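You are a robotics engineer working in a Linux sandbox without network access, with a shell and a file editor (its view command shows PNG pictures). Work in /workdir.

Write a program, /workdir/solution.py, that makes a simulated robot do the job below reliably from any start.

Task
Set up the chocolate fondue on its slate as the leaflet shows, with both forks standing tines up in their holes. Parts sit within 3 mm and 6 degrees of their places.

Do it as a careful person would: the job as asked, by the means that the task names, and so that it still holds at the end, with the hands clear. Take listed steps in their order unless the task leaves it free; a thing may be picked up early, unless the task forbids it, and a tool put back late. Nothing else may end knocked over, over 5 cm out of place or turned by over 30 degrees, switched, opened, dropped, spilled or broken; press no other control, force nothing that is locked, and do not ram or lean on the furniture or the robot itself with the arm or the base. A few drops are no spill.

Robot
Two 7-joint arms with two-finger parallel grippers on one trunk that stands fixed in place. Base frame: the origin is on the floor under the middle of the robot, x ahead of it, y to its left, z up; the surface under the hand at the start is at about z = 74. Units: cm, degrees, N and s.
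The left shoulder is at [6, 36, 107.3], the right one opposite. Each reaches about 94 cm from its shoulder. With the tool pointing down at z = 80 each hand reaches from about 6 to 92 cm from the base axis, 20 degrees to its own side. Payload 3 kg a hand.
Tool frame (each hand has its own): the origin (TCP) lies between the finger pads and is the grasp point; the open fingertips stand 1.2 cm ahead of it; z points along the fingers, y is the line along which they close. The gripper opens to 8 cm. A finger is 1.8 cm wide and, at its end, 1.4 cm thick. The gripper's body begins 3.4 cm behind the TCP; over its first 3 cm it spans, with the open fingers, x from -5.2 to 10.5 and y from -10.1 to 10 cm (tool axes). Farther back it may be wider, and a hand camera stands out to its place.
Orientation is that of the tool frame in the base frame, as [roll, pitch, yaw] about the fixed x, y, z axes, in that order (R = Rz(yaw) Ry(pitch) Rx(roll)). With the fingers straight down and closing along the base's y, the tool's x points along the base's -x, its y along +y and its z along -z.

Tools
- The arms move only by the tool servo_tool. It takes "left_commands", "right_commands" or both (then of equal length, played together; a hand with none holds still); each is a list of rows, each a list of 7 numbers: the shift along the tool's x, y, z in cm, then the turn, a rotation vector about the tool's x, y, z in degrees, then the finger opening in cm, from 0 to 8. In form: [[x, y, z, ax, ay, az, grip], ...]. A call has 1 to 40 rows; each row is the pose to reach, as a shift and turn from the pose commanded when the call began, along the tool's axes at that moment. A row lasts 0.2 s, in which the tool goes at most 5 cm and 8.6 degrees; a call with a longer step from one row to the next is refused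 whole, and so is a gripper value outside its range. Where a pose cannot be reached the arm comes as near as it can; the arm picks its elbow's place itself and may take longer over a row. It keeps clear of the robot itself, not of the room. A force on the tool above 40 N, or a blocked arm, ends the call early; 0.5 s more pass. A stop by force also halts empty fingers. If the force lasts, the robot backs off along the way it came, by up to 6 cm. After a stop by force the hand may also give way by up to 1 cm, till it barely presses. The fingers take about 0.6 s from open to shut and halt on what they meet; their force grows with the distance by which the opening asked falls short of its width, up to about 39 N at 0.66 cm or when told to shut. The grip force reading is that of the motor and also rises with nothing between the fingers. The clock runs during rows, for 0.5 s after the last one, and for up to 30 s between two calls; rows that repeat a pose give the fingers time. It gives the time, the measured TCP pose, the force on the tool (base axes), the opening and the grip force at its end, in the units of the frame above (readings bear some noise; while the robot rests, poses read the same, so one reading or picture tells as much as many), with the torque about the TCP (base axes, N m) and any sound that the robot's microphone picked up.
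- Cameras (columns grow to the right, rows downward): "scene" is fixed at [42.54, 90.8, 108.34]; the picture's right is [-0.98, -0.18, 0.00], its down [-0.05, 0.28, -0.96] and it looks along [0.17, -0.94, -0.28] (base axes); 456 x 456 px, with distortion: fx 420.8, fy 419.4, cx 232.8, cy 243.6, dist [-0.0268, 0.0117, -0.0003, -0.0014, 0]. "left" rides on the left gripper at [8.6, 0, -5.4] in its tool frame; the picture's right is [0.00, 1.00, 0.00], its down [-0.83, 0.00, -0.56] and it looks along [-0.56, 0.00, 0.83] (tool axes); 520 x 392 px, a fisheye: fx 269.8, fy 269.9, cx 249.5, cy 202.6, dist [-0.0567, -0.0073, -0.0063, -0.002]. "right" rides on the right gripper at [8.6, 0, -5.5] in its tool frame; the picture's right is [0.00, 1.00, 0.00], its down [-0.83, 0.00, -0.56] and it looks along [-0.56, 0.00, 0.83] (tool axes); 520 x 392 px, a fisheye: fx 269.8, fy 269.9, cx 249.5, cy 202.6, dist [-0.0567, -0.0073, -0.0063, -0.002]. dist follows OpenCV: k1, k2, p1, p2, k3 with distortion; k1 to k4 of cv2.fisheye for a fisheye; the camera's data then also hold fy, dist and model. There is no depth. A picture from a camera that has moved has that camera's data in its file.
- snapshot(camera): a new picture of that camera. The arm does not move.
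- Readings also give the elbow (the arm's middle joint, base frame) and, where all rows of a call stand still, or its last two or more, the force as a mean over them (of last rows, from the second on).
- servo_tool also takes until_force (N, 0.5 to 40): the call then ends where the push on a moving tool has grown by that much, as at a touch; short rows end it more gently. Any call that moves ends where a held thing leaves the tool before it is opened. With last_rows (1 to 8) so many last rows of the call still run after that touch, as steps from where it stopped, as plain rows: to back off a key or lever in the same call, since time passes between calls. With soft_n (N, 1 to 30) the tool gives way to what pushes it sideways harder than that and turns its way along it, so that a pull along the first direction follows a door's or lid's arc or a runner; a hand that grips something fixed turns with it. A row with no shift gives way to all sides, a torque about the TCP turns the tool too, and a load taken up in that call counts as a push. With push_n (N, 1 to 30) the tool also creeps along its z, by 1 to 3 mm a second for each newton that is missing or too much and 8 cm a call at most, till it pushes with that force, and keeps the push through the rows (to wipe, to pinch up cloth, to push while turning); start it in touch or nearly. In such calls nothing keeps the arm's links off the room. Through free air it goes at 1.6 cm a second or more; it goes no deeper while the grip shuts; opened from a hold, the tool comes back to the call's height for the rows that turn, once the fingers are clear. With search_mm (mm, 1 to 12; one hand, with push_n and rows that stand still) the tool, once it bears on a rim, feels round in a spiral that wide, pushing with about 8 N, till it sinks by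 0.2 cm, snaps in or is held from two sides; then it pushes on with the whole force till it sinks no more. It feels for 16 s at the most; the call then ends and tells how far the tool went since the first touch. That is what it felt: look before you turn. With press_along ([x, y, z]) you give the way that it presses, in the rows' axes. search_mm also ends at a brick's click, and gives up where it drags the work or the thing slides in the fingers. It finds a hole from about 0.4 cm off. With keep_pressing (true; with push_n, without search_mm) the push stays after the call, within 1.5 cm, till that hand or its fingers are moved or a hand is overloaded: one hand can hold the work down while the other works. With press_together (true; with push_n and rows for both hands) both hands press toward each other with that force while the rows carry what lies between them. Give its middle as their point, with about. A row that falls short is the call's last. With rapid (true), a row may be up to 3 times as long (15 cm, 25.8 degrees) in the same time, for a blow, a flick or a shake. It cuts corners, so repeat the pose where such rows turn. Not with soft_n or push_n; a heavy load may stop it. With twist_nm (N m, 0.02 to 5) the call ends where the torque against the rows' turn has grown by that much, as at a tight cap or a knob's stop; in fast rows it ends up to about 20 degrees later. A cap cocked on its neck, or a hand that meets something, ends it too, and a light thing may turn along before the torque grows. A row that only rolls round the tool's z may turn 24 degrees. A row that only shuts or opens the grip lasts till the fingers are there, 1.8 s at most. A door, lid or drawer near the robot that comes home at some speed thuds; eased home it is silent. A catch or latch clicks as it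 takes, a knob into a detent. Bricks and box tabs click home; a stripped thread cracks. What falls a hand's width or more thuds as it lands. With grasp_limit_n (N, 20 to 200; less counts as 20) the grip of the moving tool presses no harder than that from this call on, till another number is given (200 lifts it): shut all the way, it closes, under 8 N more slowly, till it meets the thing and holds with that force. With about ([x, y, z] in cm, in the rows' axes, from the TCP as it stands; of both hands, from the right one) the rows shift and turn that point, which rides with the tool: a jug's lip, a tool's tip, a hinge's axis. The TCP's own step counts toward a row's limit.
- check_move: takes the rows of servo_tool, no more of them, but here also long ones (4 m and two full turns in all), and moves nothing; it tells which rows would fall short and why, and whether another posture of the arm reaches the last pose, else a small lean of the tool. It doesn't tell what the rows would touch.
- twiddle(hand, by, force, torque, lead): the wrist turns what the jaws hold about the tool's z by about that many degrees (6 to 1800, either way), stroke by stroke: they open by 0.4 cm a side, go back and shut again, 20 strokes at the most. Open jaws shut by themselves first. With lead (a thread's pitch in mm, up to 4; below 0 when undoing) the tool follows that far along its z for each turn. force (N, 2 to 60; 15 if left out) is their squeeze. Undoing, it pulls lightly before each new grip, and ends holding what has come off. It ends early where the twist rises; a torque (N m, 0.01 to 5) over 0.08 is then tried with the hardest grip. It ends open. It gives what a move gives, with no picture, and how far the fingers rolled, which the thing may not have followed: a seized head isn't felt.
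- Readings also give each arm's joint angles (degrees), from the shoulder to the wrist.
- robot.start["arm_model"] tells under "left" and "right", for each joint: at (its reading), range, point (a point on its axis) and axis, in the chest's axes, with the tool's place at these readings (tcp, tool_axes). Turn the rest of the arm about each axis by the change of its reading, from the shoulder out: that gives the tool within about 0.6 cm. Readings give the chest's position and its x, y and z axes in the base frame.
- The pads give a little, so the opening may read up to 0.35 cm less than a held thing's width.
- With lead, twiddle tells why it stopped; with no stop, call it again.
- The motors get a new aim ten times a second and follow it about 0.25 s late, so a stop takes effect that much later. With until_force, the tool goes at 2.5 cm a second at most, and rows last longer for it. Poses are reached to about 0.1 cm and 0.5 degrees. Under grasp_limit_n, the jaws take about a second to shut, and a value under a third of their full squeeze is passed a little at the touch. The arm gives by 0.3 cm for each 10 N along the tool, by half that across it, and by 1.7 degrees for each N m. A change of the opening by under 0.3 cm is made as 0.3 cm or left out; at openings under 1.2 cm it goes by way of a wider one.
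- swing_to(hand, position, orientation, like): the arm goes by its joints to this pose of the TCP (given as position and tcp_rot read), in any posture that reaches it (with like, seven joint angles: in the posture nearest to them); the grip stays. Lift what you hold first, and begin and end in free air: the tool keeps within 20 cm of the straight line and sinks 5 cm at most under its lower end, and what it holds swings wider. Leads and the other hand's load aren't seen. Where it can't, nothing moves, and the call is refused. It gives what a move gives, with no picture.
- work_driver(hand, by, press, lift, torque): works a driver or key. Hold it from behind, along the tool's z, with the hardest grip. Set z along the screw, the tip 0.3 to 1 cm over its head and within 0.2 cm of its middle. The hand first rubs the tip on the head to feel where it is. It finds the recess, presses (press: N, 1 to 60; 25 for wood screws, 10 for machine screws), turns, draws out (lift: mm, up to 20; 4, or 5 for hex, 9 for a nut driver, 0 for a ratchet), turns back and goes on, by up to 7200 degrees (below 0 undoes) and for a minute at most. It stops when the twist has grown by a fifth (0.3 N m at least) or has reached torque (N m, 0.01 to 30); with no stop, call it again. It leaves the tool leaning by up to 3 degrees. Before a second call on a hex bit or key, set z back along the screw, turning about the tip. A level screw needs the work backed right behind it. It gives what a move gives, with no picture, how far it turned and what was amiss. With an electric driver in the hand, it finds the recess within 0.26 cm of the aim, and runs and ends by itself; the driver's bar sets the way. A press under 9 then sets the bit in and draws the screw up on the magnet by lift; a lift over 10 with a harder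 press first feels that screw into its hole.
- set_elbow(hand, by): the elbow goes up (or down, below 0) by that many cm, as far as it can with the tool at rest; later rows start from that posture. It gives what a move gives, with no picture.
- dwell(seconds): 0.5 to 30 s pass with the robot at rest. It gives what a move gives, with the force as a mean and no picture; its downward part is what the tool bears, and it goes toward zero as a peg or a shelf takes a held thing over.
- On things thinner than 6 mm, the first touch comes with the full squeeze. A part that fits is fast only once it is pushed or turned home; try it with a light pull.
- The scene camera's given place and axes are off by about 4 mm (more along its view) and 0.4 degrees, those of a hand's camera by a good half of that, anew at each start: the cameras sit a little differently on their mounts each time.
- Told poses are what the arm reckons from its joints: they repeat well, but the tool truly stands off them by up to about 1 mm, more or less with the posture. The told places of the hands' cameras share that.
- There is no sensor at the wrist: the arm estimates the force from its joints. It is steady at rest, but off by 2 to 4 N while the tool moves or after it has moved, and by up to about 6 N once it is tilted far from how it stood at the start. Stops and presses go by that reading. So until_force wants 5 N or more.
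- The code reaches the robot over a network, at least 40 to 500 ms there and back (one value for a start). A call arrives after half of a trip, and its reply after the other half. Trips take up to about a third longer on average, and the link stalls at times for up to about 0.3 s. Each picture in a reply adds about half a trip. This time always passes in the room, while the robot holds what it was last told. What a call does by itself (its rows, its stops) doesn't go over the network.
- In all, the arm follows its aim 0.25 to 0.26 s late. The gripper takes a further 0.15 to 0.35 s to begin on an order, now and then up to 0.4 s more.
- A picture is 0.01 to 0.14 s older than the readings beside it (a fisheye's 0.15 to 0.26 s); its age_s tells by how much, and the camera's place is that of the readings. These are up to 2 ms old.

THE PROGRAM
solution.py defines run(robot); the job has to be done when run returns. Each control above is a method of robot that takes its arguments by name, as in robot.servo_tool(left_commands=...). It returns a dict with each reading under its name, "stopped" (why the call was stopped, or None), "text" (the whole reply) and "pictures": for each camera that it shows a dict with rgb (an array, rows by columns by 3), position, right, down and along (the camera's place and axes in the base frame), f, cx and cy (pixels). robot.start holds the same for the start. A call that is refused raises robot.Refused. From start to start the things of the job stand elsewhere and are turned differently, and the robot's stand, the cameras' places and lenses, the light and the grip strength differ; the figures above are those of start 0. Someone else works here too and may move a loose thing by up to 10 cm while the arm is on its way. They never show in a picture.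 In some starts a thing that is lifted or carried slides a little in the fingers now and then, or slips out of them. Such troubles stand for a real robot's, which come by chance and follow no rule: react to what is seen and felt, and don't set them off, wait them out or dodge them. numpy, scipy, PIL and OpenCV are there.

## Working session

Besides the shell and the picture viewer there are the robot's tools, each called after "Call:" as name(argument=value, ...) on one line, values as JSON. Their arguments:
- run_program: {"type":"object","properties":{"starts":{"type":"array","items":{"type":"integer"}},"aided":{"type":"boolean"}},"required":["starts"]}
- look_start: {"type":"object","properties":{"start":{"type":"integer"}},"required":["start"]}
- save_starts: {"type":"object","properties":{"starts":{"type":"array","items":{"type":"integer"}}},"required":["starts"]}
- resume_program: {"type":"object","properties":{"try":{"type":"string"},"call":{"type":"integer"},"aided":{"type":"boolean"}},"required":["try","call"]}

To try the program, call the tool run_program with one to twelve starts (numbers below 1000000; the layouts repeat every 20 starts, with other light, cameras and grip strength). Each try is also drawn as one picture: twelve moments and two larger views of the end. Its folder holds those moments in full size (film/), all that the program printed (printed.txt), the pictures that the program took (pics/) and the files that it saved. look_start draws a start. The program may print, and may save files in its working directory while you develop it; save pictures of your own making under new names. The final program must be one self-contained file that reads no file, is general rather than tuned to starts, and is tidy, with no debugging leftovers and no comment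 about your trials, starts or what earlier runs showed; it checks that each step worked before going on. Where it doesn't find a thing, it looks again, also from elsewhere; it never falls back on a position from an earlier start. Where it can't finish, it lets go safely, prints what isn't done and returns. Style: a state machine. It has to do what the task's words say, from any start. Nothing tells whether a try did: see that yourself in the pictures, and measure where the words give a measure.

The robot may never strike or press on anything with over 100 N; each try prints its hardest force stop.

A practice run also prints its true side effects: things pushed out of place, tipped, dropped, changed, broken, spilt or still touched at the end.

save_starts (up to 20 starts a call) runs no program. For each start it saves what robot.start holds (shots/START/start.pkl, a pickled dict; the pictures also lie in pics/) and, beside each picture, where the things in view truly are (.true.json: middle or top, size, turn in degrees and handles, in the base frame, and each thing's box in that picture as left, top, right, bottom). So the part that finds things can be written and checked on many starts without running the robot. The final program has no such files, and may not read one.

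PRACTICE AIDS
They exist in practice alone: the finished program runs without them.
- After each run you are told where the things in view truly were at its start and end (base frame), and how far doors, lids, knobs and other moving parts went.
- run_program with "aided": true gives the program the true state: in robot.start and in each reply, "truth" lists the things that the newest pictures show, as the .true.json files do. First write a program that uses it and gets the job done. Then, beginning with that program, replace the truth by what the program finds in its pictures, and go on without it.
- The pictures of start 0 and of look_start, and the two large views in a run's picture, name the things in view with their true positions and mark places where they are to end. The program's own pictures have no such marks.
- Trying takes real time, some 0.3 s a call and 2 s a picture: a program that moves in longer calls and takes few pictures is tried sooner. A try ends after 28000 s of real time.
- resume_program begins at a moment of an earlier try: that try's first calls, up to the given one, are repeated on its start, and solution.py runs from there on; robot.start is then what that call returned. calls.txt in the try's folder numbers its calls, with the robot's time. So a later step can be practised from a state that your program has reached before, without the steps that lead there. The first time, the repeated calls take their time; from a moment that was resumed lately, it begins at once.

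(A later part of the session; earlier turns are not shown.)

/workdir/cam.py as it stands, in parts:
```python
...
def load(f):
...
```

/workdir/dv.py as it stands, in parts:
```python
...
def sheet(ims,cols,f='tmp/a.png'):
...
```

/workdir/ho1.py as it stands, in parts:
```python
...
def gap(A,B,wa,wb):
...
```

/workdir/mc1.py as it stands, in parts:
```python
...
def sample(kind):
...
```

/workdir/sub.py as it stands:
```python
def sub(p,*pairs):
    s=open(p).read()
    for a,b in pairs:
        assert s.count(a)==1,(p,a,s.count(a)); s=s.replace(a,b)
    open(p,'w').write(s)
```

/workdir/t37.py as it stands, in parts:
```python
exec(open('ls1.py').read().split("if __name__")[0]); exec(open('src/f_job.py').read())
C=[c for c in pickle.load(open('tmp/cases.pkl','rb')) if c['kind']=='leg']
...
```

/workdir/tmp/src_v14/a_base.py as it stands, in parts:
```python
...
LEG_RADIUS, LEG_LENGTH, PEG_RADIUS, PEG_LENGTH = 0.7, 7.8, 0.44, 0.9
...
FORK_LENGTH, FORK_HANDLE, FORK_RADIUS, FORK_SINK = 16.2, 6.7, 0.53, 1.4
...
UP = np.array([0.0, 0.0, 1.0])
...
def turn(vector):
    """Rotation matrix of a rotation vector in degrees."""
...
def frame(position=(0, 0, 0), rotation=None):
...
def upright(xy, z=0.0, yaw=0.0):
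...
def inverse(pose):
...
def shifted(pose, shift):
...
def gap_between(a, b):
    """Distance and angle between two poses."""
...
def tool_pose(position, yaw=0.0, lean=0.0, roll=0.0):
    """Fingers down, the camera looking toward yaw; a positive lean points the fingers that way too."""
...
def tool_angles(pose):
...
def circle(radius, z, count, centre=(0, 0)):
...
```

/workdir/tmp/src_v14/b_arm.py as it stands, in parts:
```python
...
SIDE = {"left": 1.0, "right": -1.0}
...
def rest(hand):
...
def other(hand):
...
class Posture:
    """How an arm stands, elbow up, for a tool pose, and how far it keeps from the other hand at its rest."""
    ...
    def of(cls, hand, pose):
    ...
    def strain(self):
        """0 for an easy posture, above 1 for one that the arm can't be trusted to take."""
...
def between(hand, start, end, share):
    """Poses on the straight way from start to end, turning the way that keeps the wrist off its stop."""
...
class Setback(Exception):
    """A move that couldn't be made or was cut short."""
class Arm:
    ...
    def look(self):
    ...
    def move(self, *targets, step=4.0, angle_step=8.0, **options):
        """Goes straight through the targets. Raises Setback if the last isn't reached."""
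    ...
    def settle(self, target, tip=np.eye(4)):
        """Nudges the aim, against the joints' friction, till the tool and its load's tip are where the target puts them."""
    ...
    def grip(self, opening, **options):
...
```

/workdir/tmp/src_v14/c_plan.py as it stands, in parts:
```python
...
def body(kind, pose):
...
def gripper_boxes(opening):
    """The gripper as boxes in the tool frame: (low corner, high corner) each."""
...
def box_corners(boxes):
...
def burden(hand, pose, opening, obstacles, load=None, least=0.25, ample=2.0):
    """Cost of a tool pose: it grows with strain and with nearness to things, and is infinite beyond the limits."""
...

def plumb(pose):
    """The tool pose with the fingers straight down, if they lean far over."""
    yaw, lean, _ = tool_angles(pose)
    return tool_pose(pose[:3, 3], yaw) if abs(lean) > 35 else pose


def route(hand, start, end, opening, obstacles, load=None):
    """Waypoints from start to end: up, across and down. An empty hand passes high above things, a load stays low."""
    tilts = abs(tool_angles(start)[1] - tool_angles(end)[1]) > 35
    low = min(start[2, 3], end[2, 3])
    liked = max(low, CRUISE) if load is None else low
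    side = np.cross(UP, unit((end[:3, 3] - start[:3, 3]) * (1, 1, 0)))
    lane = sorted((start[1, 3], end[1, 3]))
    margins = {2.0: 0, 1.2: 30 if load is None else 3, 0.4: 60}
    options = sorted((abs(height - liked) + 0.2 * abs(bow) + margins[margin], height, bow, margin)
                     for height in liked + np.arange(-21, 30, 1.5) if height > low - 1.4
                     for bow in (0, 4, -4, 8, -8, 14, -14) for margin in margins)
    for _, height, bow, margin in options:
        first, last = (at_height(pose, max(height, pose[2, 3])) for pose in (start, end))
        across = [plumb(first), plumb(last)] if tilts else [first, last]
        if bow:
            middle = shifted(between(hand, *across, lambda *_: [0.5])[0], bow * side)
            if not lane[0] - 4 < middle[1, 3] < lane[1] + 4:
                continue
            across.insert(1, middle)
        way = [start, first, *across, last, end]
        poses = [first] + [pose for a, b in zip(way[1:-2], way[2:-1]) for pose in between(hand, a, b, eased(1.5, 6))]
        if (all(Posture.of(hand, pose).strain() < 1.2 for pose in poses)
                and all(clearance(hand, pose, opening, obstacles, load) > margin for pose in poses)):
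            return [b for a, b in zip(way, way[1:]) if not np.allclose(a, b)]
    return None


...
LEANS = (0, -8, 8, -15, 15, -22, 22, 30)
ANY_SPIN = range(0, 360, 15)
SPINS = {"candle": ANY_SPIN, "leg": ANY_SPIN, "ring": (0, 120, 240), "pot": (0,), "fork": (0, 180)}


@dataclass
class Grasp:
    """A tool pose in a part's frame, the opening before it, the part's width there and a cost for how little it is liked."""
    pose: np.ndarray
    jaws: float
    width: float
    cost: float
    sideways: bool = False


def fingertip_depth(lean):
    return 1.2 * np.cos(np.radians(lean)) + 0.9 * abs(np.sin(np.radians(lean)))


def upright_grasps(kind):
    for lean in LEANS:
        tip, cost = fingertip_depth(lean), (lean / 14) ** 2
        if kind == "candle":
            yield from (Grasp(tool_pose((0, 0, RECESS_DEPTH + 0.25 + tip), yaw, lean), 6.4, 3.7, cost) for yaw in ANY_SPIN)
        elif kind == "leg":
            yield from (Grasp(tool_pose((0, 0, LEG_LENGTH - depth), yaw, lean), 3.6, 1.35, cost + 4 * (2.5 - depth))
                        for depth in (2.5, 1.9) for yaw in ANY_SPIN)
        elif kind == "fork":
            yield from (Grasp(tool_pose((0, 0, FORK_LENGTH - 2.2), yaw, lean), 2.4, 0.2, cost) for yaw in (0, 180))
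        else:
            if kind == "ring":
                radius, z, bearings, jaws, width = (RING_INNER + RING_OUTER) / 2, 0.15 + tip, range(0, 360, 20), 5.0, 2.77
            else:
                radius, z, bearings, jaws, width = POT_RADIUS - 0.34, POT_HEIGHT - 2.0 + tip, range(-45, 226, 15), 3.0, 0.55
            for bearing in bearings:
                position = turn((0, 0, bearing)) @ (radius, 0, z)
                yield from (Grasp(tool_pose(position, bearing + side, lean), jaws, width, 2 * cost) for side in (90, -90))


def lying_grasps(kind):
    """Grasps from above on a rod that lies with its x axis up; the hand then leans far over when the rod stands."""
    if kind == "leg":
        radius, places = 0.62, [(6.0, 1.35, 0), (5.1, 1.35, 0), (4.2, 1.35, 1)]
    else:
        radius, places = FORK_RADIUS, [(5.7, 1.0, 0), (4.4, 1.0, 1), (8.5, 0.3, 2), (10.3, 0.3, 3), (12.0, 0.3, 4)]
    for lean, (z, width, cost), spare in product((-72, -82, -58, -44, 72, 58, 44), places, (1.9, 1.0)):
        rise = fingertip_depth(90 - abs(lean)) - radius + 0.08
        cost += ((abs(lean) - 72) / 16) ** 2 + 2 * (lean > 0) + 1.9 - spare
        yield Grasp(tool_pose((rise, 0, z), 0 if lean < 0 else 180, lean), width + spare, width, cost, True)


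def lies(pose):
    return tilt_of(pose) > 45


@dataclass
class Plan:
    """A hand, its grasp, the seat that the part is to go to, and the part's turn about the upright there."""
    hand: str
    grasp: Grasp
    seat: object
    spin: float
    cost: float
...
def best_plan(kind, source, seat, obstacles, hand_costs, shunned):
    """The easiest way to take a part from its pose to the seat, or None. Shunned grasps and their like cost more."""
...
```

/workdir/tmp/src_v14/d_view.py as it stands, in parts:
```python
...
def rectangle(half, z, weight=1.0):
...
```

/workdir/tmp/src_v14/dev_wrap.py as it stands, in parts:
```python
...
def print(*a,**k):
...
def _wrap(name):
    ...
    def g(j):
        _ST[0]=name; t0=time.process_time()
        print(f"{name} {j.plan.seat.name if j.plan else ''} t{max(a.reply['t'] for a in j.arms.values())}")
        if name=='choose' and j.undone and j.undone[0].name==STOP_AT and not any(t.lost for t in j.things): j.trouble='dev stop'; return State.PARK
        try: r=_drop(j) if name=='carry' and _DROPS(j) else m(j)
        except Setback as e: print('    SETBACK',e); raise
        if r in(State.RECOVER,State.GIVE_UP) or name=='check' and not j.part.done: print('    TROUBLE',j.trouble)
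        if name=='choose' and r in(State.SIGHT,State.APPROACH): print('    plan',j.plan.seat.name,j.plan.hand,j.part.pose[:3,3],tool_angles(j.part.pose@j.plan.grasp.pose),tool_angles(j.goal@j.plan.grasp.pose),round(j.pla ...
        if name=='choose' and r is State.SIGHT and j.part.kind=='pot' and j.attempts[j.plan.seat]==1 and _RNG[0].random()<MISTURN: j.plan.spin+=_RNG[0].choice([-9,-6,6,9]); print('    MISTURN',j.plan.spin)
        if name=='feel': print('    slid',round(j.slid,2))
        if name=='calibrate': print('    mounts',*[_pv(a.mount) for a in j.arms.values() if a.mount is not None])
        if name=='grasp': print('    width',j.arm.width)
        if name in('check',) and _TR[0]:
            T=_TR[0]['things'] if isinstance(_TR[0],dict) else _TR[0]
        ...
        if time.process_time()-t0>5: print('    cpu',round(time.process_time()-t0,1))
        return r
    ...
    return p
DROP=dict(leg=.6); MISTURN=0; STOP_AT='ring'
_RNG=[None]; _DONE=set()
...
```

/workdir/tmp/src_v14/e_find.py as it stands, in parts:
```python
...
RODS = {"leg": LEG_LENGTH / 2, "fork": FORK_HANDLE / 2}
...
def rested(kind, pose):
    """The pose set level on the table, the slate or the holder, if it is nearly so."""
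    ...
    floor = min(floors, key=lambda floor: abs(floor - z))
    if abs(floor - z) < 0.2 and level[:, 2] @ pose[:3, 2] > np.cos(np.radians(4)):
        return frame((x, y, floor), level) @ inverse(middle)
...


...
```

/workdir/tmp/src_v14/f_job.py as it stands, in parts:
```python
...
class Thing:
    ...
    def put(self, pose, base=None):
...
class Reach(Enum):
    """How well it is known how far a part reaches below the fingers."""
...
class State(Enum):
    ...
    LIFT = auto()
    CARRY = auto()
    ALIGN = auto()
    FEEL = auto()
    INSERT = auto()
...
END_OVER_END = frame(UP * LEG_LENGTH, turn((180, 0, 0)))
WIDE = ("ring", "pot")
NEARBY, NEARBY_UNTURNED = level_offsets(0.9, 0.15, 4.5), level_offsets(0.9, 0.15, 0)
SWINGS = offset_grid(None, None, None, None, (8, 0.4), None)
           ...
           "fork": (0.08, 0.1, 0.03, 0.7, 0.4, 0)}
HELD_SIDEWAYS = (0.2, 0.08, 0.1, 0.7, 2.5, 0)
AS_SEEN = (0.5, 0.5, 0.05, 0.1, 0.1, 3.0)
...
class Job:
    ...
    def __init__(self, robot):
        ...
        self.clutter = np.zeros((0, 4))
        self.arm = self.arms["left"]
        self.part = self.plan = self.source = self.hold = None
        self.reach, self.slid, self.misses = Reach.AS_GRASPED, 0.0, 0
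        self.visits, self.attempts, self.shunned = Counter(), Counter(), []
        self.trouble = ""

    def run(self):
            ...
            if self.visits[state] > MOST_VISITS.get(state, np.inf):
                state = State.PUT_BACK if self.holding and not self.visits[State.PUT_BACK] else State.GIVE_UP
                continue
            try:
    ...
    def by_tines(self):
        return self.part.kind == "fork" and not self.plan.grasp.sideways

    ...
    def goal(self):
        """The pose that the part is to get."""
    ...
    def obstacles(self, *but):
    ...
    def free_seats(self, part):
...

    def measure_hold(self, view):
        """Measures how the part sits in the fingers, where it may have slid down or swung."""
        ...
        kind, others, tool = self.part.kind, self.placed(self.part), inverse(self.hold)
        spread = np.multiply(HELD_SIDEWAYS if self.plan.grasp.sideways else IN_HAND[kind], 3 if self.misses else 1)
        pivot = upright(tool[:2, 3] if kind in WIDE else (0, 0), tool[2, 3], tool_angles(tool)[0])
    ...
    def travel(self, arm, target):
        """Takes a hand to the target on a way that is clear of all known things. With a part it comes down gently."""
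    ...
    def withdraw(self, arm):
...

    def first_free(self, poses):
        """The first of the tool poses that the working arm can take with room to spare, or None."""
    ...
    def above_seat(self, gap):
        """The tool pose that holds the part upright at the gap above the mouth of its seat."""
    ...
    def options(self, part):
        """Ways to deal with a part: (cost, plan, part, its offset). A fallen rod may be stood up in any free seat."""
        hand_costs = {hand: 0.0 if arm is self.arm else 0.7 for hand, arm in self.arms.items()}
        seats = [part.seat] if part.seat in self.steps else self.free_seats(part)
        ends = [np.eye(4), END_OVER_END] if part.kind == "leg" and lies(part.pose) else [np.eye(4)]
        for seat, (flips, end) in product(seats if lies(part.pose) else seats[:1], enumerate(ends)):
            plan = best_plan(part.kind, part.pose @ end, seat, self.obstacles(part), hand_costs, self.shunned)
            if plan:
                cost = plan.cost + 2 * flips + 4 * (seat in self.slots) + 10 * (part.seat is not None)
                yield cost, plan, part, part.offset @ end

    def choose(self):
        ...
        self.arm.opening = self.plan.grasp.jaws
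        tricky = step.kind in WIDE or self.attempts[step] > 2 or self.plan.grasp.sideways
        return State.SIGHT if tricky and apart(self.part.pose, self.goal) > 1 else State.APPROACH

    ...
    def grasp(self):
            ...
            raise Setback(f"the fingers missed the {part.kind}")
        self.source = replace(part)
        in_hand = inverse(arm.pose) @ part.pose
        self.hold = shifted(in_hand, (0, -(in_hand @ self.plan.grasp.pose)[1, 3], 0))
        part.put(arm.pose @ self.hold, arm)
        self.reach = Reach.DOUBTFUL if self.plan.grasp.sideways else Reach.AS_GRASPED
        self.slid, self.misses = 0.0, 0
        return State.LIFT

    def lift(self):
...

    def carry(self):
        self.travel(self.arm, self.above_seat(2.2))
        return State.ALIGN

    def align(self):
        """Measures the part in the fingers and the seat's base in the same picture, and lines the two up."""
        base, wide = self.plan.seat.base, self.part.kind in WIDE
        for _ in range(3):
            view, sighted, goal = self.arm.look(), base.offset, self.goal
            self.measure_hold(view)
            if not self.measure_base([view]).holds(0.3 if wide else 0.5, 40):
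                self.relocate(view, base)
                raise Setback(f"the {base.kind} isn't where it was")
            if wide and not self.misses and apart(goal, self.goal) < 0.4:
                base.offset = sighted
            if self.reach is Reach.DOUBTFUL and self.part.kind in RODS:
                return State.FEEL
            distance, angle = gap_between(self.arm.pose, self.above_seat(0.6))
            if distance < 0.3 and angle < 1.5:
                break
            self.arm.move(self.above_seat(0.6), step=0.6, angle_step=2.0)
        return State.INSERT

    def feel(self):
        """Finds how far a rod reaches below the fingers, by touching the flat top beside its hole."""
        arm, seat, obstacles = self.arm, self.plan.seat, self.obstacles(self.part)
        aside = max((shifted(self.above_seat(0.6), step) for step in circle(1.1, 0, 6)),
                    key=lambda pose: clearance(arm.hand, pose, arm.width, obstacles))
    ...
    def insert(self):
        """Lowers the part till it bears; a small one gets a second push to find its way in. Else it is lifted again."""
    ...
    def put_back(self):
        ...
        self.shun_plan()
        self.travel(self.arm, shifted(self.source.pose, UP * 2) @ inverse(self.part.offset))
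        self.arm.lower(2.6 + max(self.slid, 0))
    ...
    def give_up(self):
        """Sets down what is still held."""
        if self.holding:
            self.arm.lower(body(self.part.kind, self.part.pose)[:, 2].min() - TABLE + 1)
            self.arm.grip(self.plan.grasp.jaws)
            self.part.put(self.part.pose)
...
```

View /workdir/runs/018_start2/film.png

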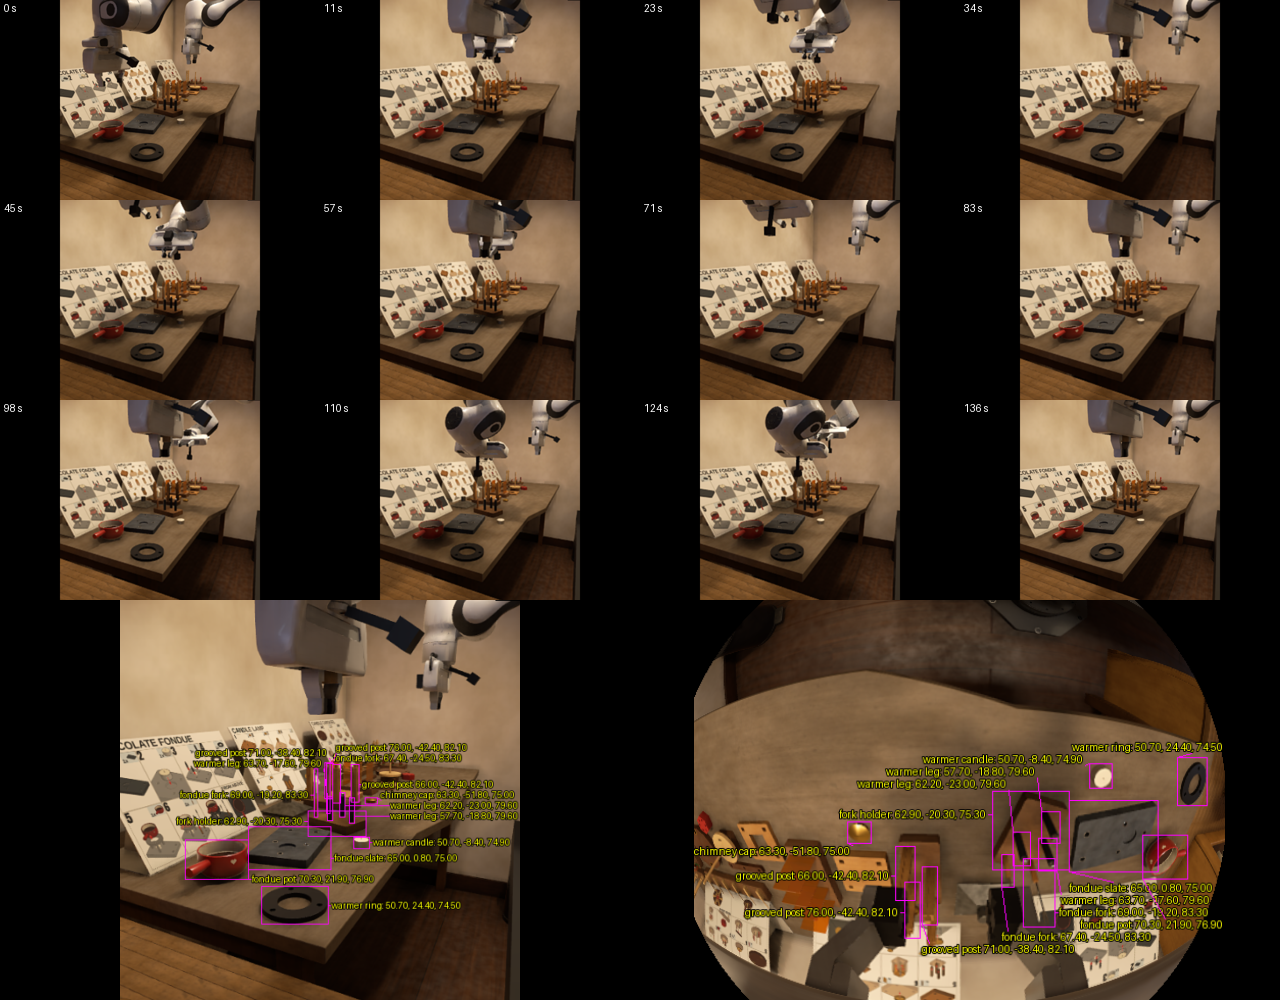

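```bash
cd /workdir && python - <<'P'
from sub import sub
sub('src/c_plan.py',
('''def plumb(pose):
    """The tool pose with the fingers straight down, if they lean far over."""
    yaw, lean, _ = tool_angles(pose)
    return tool_pose(pose[:3, 3], yaw) if abs(lean) > 35 else pose


''',''),
('''    tilts = abs(tool_angles(start)[1] - tool_angles(end)[1]) > 35
''',''),
('''        across = [plumb(first), plumb(last)] if tilts else [first, last]
        if bow:
            middle = shifted(between(hand, *across, lambda *_: [0.5])[0], bow * side)
            if not lane[0] - 4 < middle[1, 3] < lane[1] + 4:
                continue
            across.insert(1, middle)
        way = [start, first, *across, last, end]
''','''        way = [start, first, last, end]
        if bow:
            way.insert(2, shifted(between(hand, first, last, lambda *_: [0.5])[0], bow * side))
            if not lane[0] - 4 < way[2][1, 3] < lane[1] + 4:
                continue
'''),
('''    """A tool pose in a part's frame, the opening before it, the part's width there and a cost for how little it is liked."""
    pose: np.ndarray
    jaws: float
    width: float
    cost: float
    sideways: bool = False
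''','''    """A tool pose in a part's frame, the opening before it, the part's width there and a cost for how little it is liked.

    A rough grasp shifts the part as the fingers shut; square is then about where the tool ends up in the part's frame.
    """
    pose: np.ndarray
    jaws: float
    width: float
    cost: float
    square: np.ndarray = None

    @property
    def rough(self):
        return self.square is not None
'''))
s=open('src/c_plan.py').read()
i=s.index('def lying_grasps'); j=s.index('def lies(')
s=s[:i]+'''def lying_grasps(kind):
    """Grasps from above, square or askew, on a rod that lies with its x axis up. They leave its top to the other hand."""
    if kind == "leg":
        radius, places = 0.62, [(2.4, 1.35, 0), (3.0, 1.35, 0.5), (1.6, 1.35, 1)]
    else:
        radius, places = FORK_RADIUS, [(5.7, 1.0, 0), (4.0, 1.0, 0.5), (2.2, 1.0, 2), (8.5, 0.3, 2), (10.5, 0.3, 3)]
    for lean, (z, width, cost), spare, skew in product(LYING_LEANS, places, (1.9, 1.0), (0, 20, -20, 40, -40)):
        point = np.array([fingertip_depth(90 - abs(lean)) - radius + 0.08, 0, z])
        square = tool_pose(point, 0 if lean < 0 else 180, lean)
        jaws = (width + 1.8 * abs(np.sin(np.radians(skew)))) / np.cos(np.radians(skew)) + spare
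        cost += ((abs(lean) - 90) / 22) ** 2 + (lean < 0) + 1.9 - spare + abs(skew) / 8
        yield Grasp(frame(point, turn((skew, 0, 0)) @ square[:3, :3]), jaws, width, cost, square)


def top_grasps(kind):
    """Grasps on the top of a rod that the other hand holds from the side of its x axis; they lean away from that hand."""
    z, width = (LEG_LENGTH - 1.9, 1.35) if kind == "leg" else (FORK_LENGTH - 2.2, 0.2)
    for lean in (8, 15, 22, 30):
        pose = tool_pose((0, 0, z), 0, lean)
        yield Grasp(pose, 3.4, width, ((lean - 8) / 14) ** 2, pose)


'''+s[j:]
i=s.index('@dataclass\nclass Plan')
s=s[:i]+'''@dataclass
class Plan:
    """A hand, its grasp, the seat that the part is to go to, and the part's turn about the upright there.

    For a part that changes hands on the way, the sequel is the plan of the hand that takes it over.
    """
    hand: str
    grasp: Grasp
    seat: object
    spin: float
    cost: float
    sequel: object = None


def effort(hand, pose, kind, opening, obstacles, **gaps):
    """Cost of working at a tool pose and of rising from it to the height that the part is carried at."""
    risen = Posture.of(hand, shifted(pose, UP * (9 if kind in ("leg", "fork") else 5))).strain()
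    if risen > 1:
        return np.inf
    twist = (Posture.of(hand, pose).roll + 20) / 150
    return burden(hand, pose, opening, obstacles, **gaps) + 2 * risen ** 2 + twist ** 2


class Planner:
    """Finds the easiest way to take a kind of part to a seat. Grasps like those of shunned plans cost more."""

    def __init__(self, kind, obstacles, shunned):
        self.kind, self.obstacles, self.shunned = kind, obstacles, shunned
        self.place_costs = {}

    def dislike(self, hand, grasp):
        return grasp.cost + sum(2.5 for plan in self.shunned
                                if plan.hand == hand and gap_between(plan.grasp.pose, grasp.pose)[1] < 25)

    def pick_cost(self, hand, grasp, source):
        return effort(hand, source @ grasp.pose, self.kind, grasp.jaws, self.obstacles)

    def placing(self, hand, grasp, seat, cost):
        """The plan with the easiest turn of the part at the seat."""
        plans = []
        for spin in SPINS[self.kind]:
            pose = seat.pose @ upright((0, 0), 0, spin) @ grasp.pose
            key = (hand, *np.round(pose[:3].ravel() * 100).astype(int))
            if key not in self.place_costs:
                self.place_costs[key] = effort(hand, pose, self.kind, grasp.jaws - 0.8, self.obstacles, least=0.1, ample=1.0)
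            plans.append(Plan(hand, grasp, seat, spin, cost + self.place_costs[key]))
        return min(plans, key=lambda plan: plan.cost)

    def direct(self, source, seat, hand_costs):
        """The plan for a part that stands: one hand takes it to the seat. None if there is no way."""
        best, least = None, np.inf
        for hand, grasp in product(hand_costs, upright_grasps(self.kind)):
            cost = hand_costs[hand] + self.dislike(hand, grasp)
            if cost < least:
                cost += self.pick_cost(hand, grasp, source)
            if cost < least and (plan := self.placing(hand, grasp, seat, cost)).cost < least:
                best, least = plan, plan.cost
        return best

    def relayed(self, source, seat_costs):
        """The plan for a rod that lies: one hand takes it up and the other to one of the seats. None if there is no way."""
        best, least = None, np.inf
        for hand in SIDE:
            sequel = min((self.placing(other(hand), grasp, seat, cost + self.dislike(other(hand), grasp))
                          for seat, cost in seat_costs.items() for grasp in top_grasps(self.kind)),
                         key=lambda plan: plan.cost)
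            for grasp in lying_grasps(self.kind):
                cost = sequel.cost + self.dislike(hand, grasp)
                if cost < least:
                    cost += self.pick_cost(hand, grasp, source)
                if cost < least:
                    best, least = Plan(hand, grasp, sequel.seat, sequel.spin, cost, sequel), cost
        return best


def meeting(plan):
    """The pose in the air at which a rod changes hands, between the arms, with both tools leaning outward alike."""
    giver, taker = plan.grasp.square, plan.sequel.grasp.pose
    x, _, z = -giver[:3, 2] - taker[:3, 2]
    rotation = turn((0, 0, 90 * SIDE[plan.hand])) @ turn((0, -np.degrees(np.arctan2(x, z)), 0))
    return frame(MEETING, rotation) @ frame(-taker[:3, 3])
'''
s=s.replace('''ANY_SPIN = range(0, 360, 15)
''','''LYING_LEANS = (82, 98, 72, 108, -98, -108, -120, -132)
MEETING = (54.0, 0.0, 108.0)
ANY_SPIN = range(0, 360, 15)
''')
open('src/c_plan.py','w').write(s)

sub('src/e_find.py',
("if abs(floor - z) < 0.2 and level[:, 2] @ pose[:3, 2] > np.cos(np.radians(4)):","if abs(floor - z) < 0.45 and level[:, 2] @ pose[:3, 2] > np.cos(np.radians(5)):"))

sub('src/f_job.py',
('''    CARRY = auto()
''','''    CARRY = auto()
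    HAND_OVER = auto()
'''),
('HELD_SIDEWAYS = (0.2, 0.08, 0.1, 0.7, 2.5, 0)','HELD_ROUGHLY = (0.2, 0.08, 0.1, 0.7, 2.5, 0)'),
('''WIDE = ("ring", "pot")
''','''STAND_OFF = frame((0, 0, -15))
WIDE = ("ring", "pot")
'''),
('''        self.arm = self.arms["left"]
''','''        self.arm, self.partner = self.arms["left"], None
'''),
('''                state = State.PUT_BACK if self.holding and not self.visits[State.PUT_BACK] else State.GIVE_UP
''','''                returnable = self.holding and self.source is not None and not self.visits[State.PUT_BACK]
                state = State.PUT_BACK if returnable else State.GIVE_UP
'''),
('self.part.kind == "fork" and not self.plan.grasp.sideways','self.part.kind == "fork" and not self.plan.grasp.rough'),
('HELD_SIDEWAYS if self.plan.grasp.sideways else','HELD_ROUGHLY if self.plan.grasp.rough else'),
('''    def first_free(self, poses):''','''    def dismiss_partner(self):
        """Opens the other hand, if it is out for a hand-over, and takes it away."""
        partner, self.partner = self.partner, None
        if partner:
            partner.grip(3.4)
            partner.move(partner.aim @ STAND_OFF, step=2.0)
            self.withdraw(partner)

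    def first_free(self, poses):'''),
('''        hand_costs = {hand: 0.0 if arm is self.arm else 0.7 for hand, arm in self.arms.items()}
        seats = [part.seat] if part.seat in self.steps else self.free_seats(part)
        ends = [np.eye(4), END_OVER_END] if part.kind == "leg" and lies(part.pose) else [np.eye(4)]
        for seat, (flips, end) in product(seats if lies(part.pose) else seats[:1], enumerate(ends)):
            plan = best_plan(part.kind, part.pose @ end, seat, self.obstacles(part), hand_costs, self.shunned)
            if plan:
                cost = plan.cost + 2 * flips + 4 * (seat in self.slots) + 10 * (part.seat is not None)
                yield cost, plan, part, part.offset @ end
''','''        planner = Planner(part.kind, self.obstacles(part), self.shunned)
        seats = [part.seat] if part.seat in self.steps else self.free_seats(part)
        if part.kind in RODS and lies(part.pose):
            for end in (np.eye(4), END_OVER_END) if part.kind == "leg" else (np.eye(4),):
                plan = planner.relayed(part.pose @ end, {seat: 4.0 * (seat in self.slots) for seat in seats})
                if plan:
                    yield plan.cost, plan, part, part.offset @ end
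        else:
            plan = planner.direct(part.pose, seats[0], {hand: 0.7 * (hand != self.arm.hand) for hand in SIDE})
            if plan:
                yield plan.cost + 10 * (part.seat is not None), plan, part, part.offset
'''),
('''        tricky = step.kind in WIDE or self.attempts[step] > 2 or self.plan.grasp.sideways
''','''        tricky = step.kind in WIDE or self.attempts[step] > 2 and not self.plan.sequel
'''),
('''        self.source = replace(part)
        in_hand = inverse(arm.pose) @ part.pose
        self.hold = shifted(in_hand, (0, -(in_hand @ self.plan.grasp.pose)[1, 3], 0))
        part.put(arm.pose @ self.hold, arm)
        self.reach = Reach.DOUBTFUL if self.plan.grasp.sideways else Reach.AS_GRASPED
        self.slid, self.misses = 0.0, 0
        return State.LIFT
''','''        self.source = part.pose
        self.note_hold()
        return State.LIFT
'''),
('''    def measure_hold(self, view):''','''    def note_hold(self):
        """Notes that the working hand has taken the part, which its fingers have centred."""
        grasp, in_hand = self.plan.grasp, inverse(self.arm.pose) @ self.part.pose
        self.hold = inverse(grasp.square) if grasp.rough else shifted(in_hand, (0, -(in_hand @ grasp.pose)[1, 3], 0))
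        self.part.put(self.arm.pose @ self.hold, self.arm)
        self.reach = Reach.DOUBTFUL if grasp.rough else Reach.AS_GRASPED
        self.slid, self.misses = 0.0, 0

    def measure_hold(self, view):'''),
('''    def carry(self):
        self.travel(self.arm, self.above_seat(2.2))
        return State.ALIGN
''','''    def carry(self):
        if self.plan.sequel:
            self.travel(self.arm, meeting(self.plan) @ inverse(self.part.offset))
            return State.HAND_OVER
        self.travel(self.arm, self.above_seat(2.2))
        return State.ALIGN

    def hand_over(self):
        """The other hand takes a rod that has lain by its top, so that it can be set in from above."""
        giver, taker, grasp = self.arm, self.arms[self.plan.sequel.hand], self.plan.sequel.grasp
        self.measure_hold(giver.look())
        pick = self.part.pose @ grasp.pose
        taker.opening = grasp.jaws
        self.travel(taker, pick @ STAND_OFF)
        self.partner = taker
        taker.move(pick, step=1.0, until_force=10)
        taker.settle(pick)
        taker.grip(0.0, grasp_limit_n=200)
        if not 0.6 * grasp.width < taker.width < 1.6:
            raise Setback(f"the second hand missed the {self.part.kind}")
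        self.arm, self.partner, self.plan, self.source = taker, giver, self.plan.sequel, None
        self.note_hold()
        self.dismiss_partner()
        taker.grip(0.0)
        self.measure_hold(taker.look())
        return State.CARRY
'''),
('''        arm = self.arm
        if self.holding:
            arm.grip(0.0)
''','''        arm = self.arm
        self.dismiss_partner()
        if self.holding:
            arm.grip(0.0)
'''),
('shifted(self.source.pose, UP * 2)','shifted(self.source, UP * 2)'),
('''        """Sets down what is still held."""
        if self.holding:
''','''        """Sets down what is still held."""
        self.dismiss_partner()
        if self.holding:
'''))
sub('src/dev_wrap.py',
("if name=='choose' and r in(State.SIGHT,State.APPROACH): print('    plan',j.plan.seat.name,j.plan.hand,j.part.pose[:3,3],tool_angles(j.part.pose@j.plan.grasp.pose),tool_angles(j.goal@j.plan.grasp.pose),round(j.plan.cost,1))",
"if name=='choose' and r in(State.SIGHT,State.APPROACH): print('    plan',j.plan.seat.name,j.plan.hand,j.part.pose[:3,3],tool_angles(j.part.pose@j.plan.grasp.pose),tool_angles(j.goal@(j.plan.sequel or j.plan).grasp.pose),round(j.plan.cost,1),*(('RELAY',j.plan.grasp.pose[:3,3],j.plan.grasp.square[:3,2],j.plan.grasp.square[:3,0],round(gap_between(j.plan.grasp.pose,j.plan.grasp.square)[1])) if j.plan.sequel else ()))\n        if name=='hand_over': print('    width',j.arm.width,j.arm.reply['left_contact_force'],j.arm.reply['right_contact_force'])"))
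P
./build.sh dev; grep -n "sideways\|best_plan" src/*.py
cat > ho2.py <<'P'
exec(open('ho1.py').read().split("if __name__")[0])
far=np.array([[300,0,0,0.]])
for kind in('leg','fork'):
    R=[]
    for g in lying_grasps(kind):
        if not np.allclose(g.pose,g.square) or g.jaws-g.width<1.5: continue
        for t in top_grasps(kind):
            for hand in ('right',):
                p=Plan(hand,g,None,0,0,Plan(other(hand),t,None,0,0)); M=meeting(p)
                a,b=Posture.of(hand,M@g.square),Posture.of(other(hand),M@t.pose); b2=Posture.of(other(hand),M@t.pose@frame((0,0,-15))); a2=Posture.of(hand,M@g.square@frame((0,0,-15)))
                ok=route(hand,M@g.square@frame((0,0,-15)),rest(hand),3.4,far) is not None and route(other(hand),rest(other(hand)),M@t.pose@frame((0,0,-15)),3.4,far) is not None
                low=carry(M@g.square,box_corners(gripper_boxes(2)))[...,2].min()
                R.append((*gap(g.square,t.pose,3.4,3.4),max(x.strain() for x in(a,b,a2,b2)),ok,low,g.square[2,3],tool_angles(M@g.square)[1],tool_angles(t.pose)[1]))
    R=np.array(R); print(kind,len(R),R.min(0),R.max(0)); print(R[R[:,0]<1.3]); print(R[R[:,2]>.5])
P
python ho2.py
```

```text
src/dev_mech.py:32:            pl=best_plan(kind,src,seat,obs,{h:0 if h==cur else .7 for h in SIDE},SPINS[kind])
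leg 96 [  1.13   0.26   0.     1.    96.59   1.6  -81.     8.  ] [  6.37   2.16   0.     1.   104.93   3.    69.    30.  ]
[[  1.13   0.6    0.     1.   102.46   3.    40.     8.  ]]
[]
fork 160 [  1.51   0.83   0.     1.    90.82   2.2  -81.     8.  ] [ 13.73   9.18   0.     1.   104.57  10.5   69.    30.  ]
[]
[]
```

```bash
cd /workdir && sed -i 's/^MEETING = (54.0, 0.0, 108.0)/MEETING = (54.0, 0.0, 111.0)/' src/c_plan.py && cat > mc3.py <<'P'
import os; os.environ['OMP_NUM_THREADS']='1'
exec(open('mc1.py').read().split("if __name__")[0])
kind=sys.argv[1]; R=[]; bad=[]; t0=time.time()
for i in range(int(sys.argv[2])):
    P,things,cl,free,z=sample(kind); obs=np.vstack([cl]+[body(*t) for t in things])
    Qs=(P,P@END_OVER_END)[:1+(kind=='leg')]; pl=Planner(kind,obs,[])
    ps=[(p,Q) for Q in Qs if (p:=pl.relayed(Q,{s:4.*(s.name=='slot') for s in free}))]
    way=skew=slot=0
    if ps:
        p,Q=min(ps,key=lambda a:a[0].cost); skew=gap_between(p.grasp.pose,p.grasp.square)[1]>1; slot=p.seat.name=='slot'
        pick=Q@p.grasp.pose; off=inverse(p.grasp.square); off2=inverse(p.sequel.grasp.pose); M=meeting(p); h2=p.sequel.hand
        ws=[route(p.hand,rest(p.hand),shifted(pick,UP*4.5),p.grasp.jaws,obs),route(p.hand,shifted(pick,UP*2.6),M@p.grasp.square,1.3,obs,body(kind,off)),
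            route(h2,M@p.sequel.grasp.pose,shifted(p.seat.pose@upright((0,0),0,p.spin),UP*(p.seat.sink+2.2))@p.sequel.grasp.pose,1.3,obs,body(kind,off2))]
        way=all(w is not None for w in ws)
        if not way: print('noway',[w is not None for w in ws],p.hand,pick[:3,3],tool_angles(pick),tool_angles(M@p.grasp.square))
    else: bad.append((P,things,cl,free,z))
    R.append((z,bool(ps),way,skew,slot))
R=np.array(R,float); print(kind,R[:,1:].mean(0),{z:(int((R[:,0]==z).sum()),R[R[:,0]==z,1:].mean(0)) for z in(0,2,2.6)},(time.time()-t0)/len(R))
pickle.dump([(P,things,cl,z) for P,things,cl,free,z in bad],open(f'tmp/bad_{kind}.pkl','wb'))
P
python mc3.py leg 80 & python mc3.py fork 60; wait
```

```text
noway [True, False, True] left [82.78  8.82 77.59] [-137.55  -18.     -0.  ] [ 90.  -61.5   0. ]
noway [True, False, True] left [70.29 -7.84 75.48] [-142.06   -8.     -0.  ] [ 90. -53.   0.]
noway [True, False, True] right [65.78 -1.82 77.66] [136.3 -42.    0. ] [-90. -70.   0.]
fork [0.85 0.8  0.28 0.  ] {0: (15, array([0.87, 0.8 , 0.13, 0.  ])), 2: (30, array([0.77, 0.7 , 0.33, 0.  ])), 2.6: (15, array([1.  , 1.  , 0.33, 0.  ]))} 0.8254035949707031
noway [True, False, True] left [70.28 -4.71 77.57] [-161.71  -30.      0.  ] [ 90. -64.   0.]
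leg [0.88 0.86 0.33 0.03] {0: (25, array([0.8 , 0.8 , 0.32, 0.  ])), 2: (36, array([0.94, 0.92, 0.25, 0.06])), 2.6: (19, array([0.84, 0.84, 0.47, 0.  ]))} 1.366880625486374
```

```bash
cd /workdir && python - <<'P'
from sub import sub
sub('src/f_job.py',('''        if self.plan.sequel:
            self.travel(self.arm, meeting''','''        if self.plan.sequel:
            self.travel(self.arm, tool_pose(MEETING))
            self.travel(self.arm, meeting'''))
sub('mc3.py',("route(p.hand,shifted(pick,UP*2.6),M@p.grasp.square,1.3,obs,body(kind,off)),","route(p.hand,shifted(pick,UP*2.6),tool_pose(MEETING),1.3,obs,body(kind,off)),route(p.hand,tool_pose(MEETING),M@p.grasp.square,1.3,obs,body(kind,off)),"))
P
cat > bd.py <<'P'
exec(open('dv.py').read()); import sys
ims=[]
for kind in('leg','fork'):
  for P,things,cl,z in pickle.load(open(f'tmp/bad_{kind}.pkl','rb')):
    im=np.full((300,300,3),255,np.uint8); c=carry(P,(0,0,RODS[kind]))
    px=lambda p:(int(150-(p[1]-c[1])*6),int(150-(p[0]-c[0])*6))
    for b,col in [(cl,(200,150,150))]+[(body(*t),dict(slate=(150,150,150),holder=(80,150,220),fork=(0,0,255),leg=(255,0,0)).get(t[0],(0,160,0))) for t in things]+[(body(kind,P),(0,0,0))]:
        for q in b: cv2.circle(im,px(q),max(2,int(q[3]*6)),col,-1)
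    cv2.putText(im,f'{kind} z{z} {c[:2].round()}',(3,14),0,.45,(0,0,0),1); cv2.rectangle(im,(0,0),(299,299),(0,0,0)); ims.append(im)
sheet(ims,5)
P
python bd.py
```

```text
(no output)
```

View /workdir/tmp/a.png

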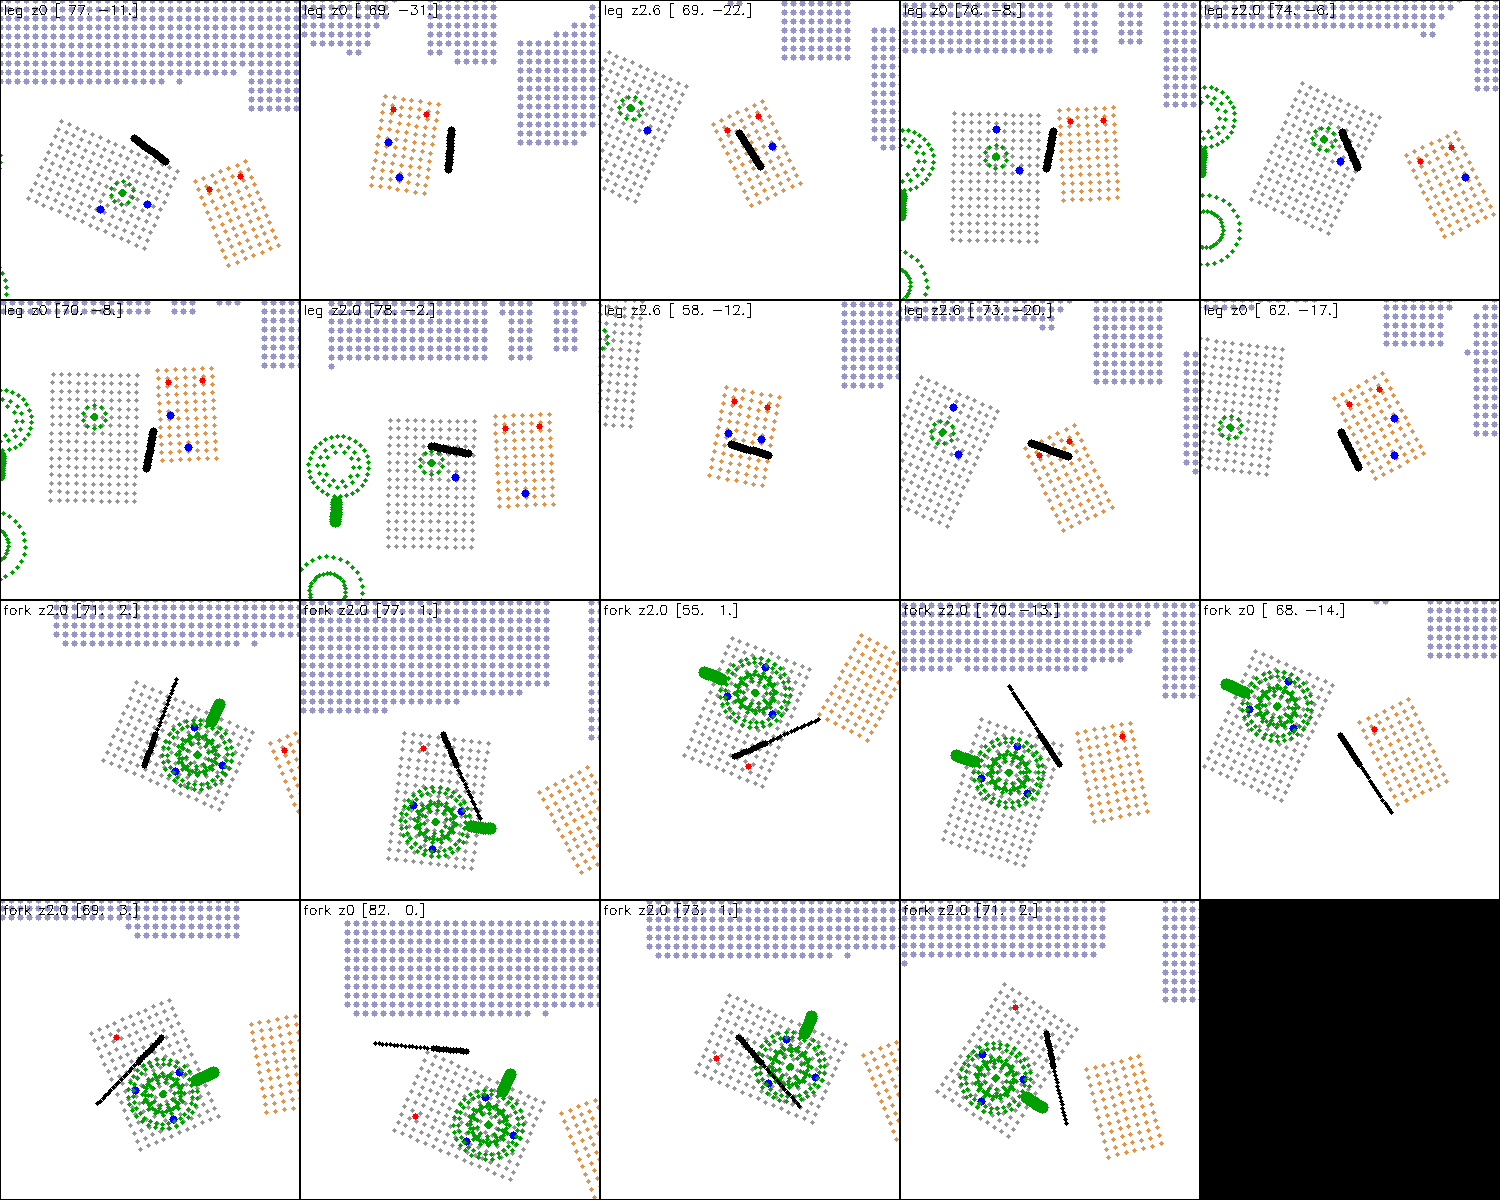

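```bash
cd /workdir && (python mc3.py leg 50 & python mc3.py fork 50; wait); sed -i 's/^DROP=dict(leg=.6)/DROP=dict(leg=.5)/' src/dev_wrap.py; ./build.sh dev
```

```text
fork [0.84 0.84 0.32 0.  ] {0: (14, array([0.86, 0.86, 0.14, 0.  ])), 2: (27, array([0.78, 0.78, 0.37, 0.  ])), 2.6: (9, array([1.  , 1.  , 0.44, 0.  ]))} 0.8105929946899414
leg [0.82 0.82 0.24 0.  ] {0: (17, array([0.76, 0.76, 0.29, 0.  ])), 2: (23, array([0.91, 0.91, 0.13, 0.  ])), 2.6: (10, array([0.7, 0.7, 0.4, 0. ]))} 1.3450782203674316
```

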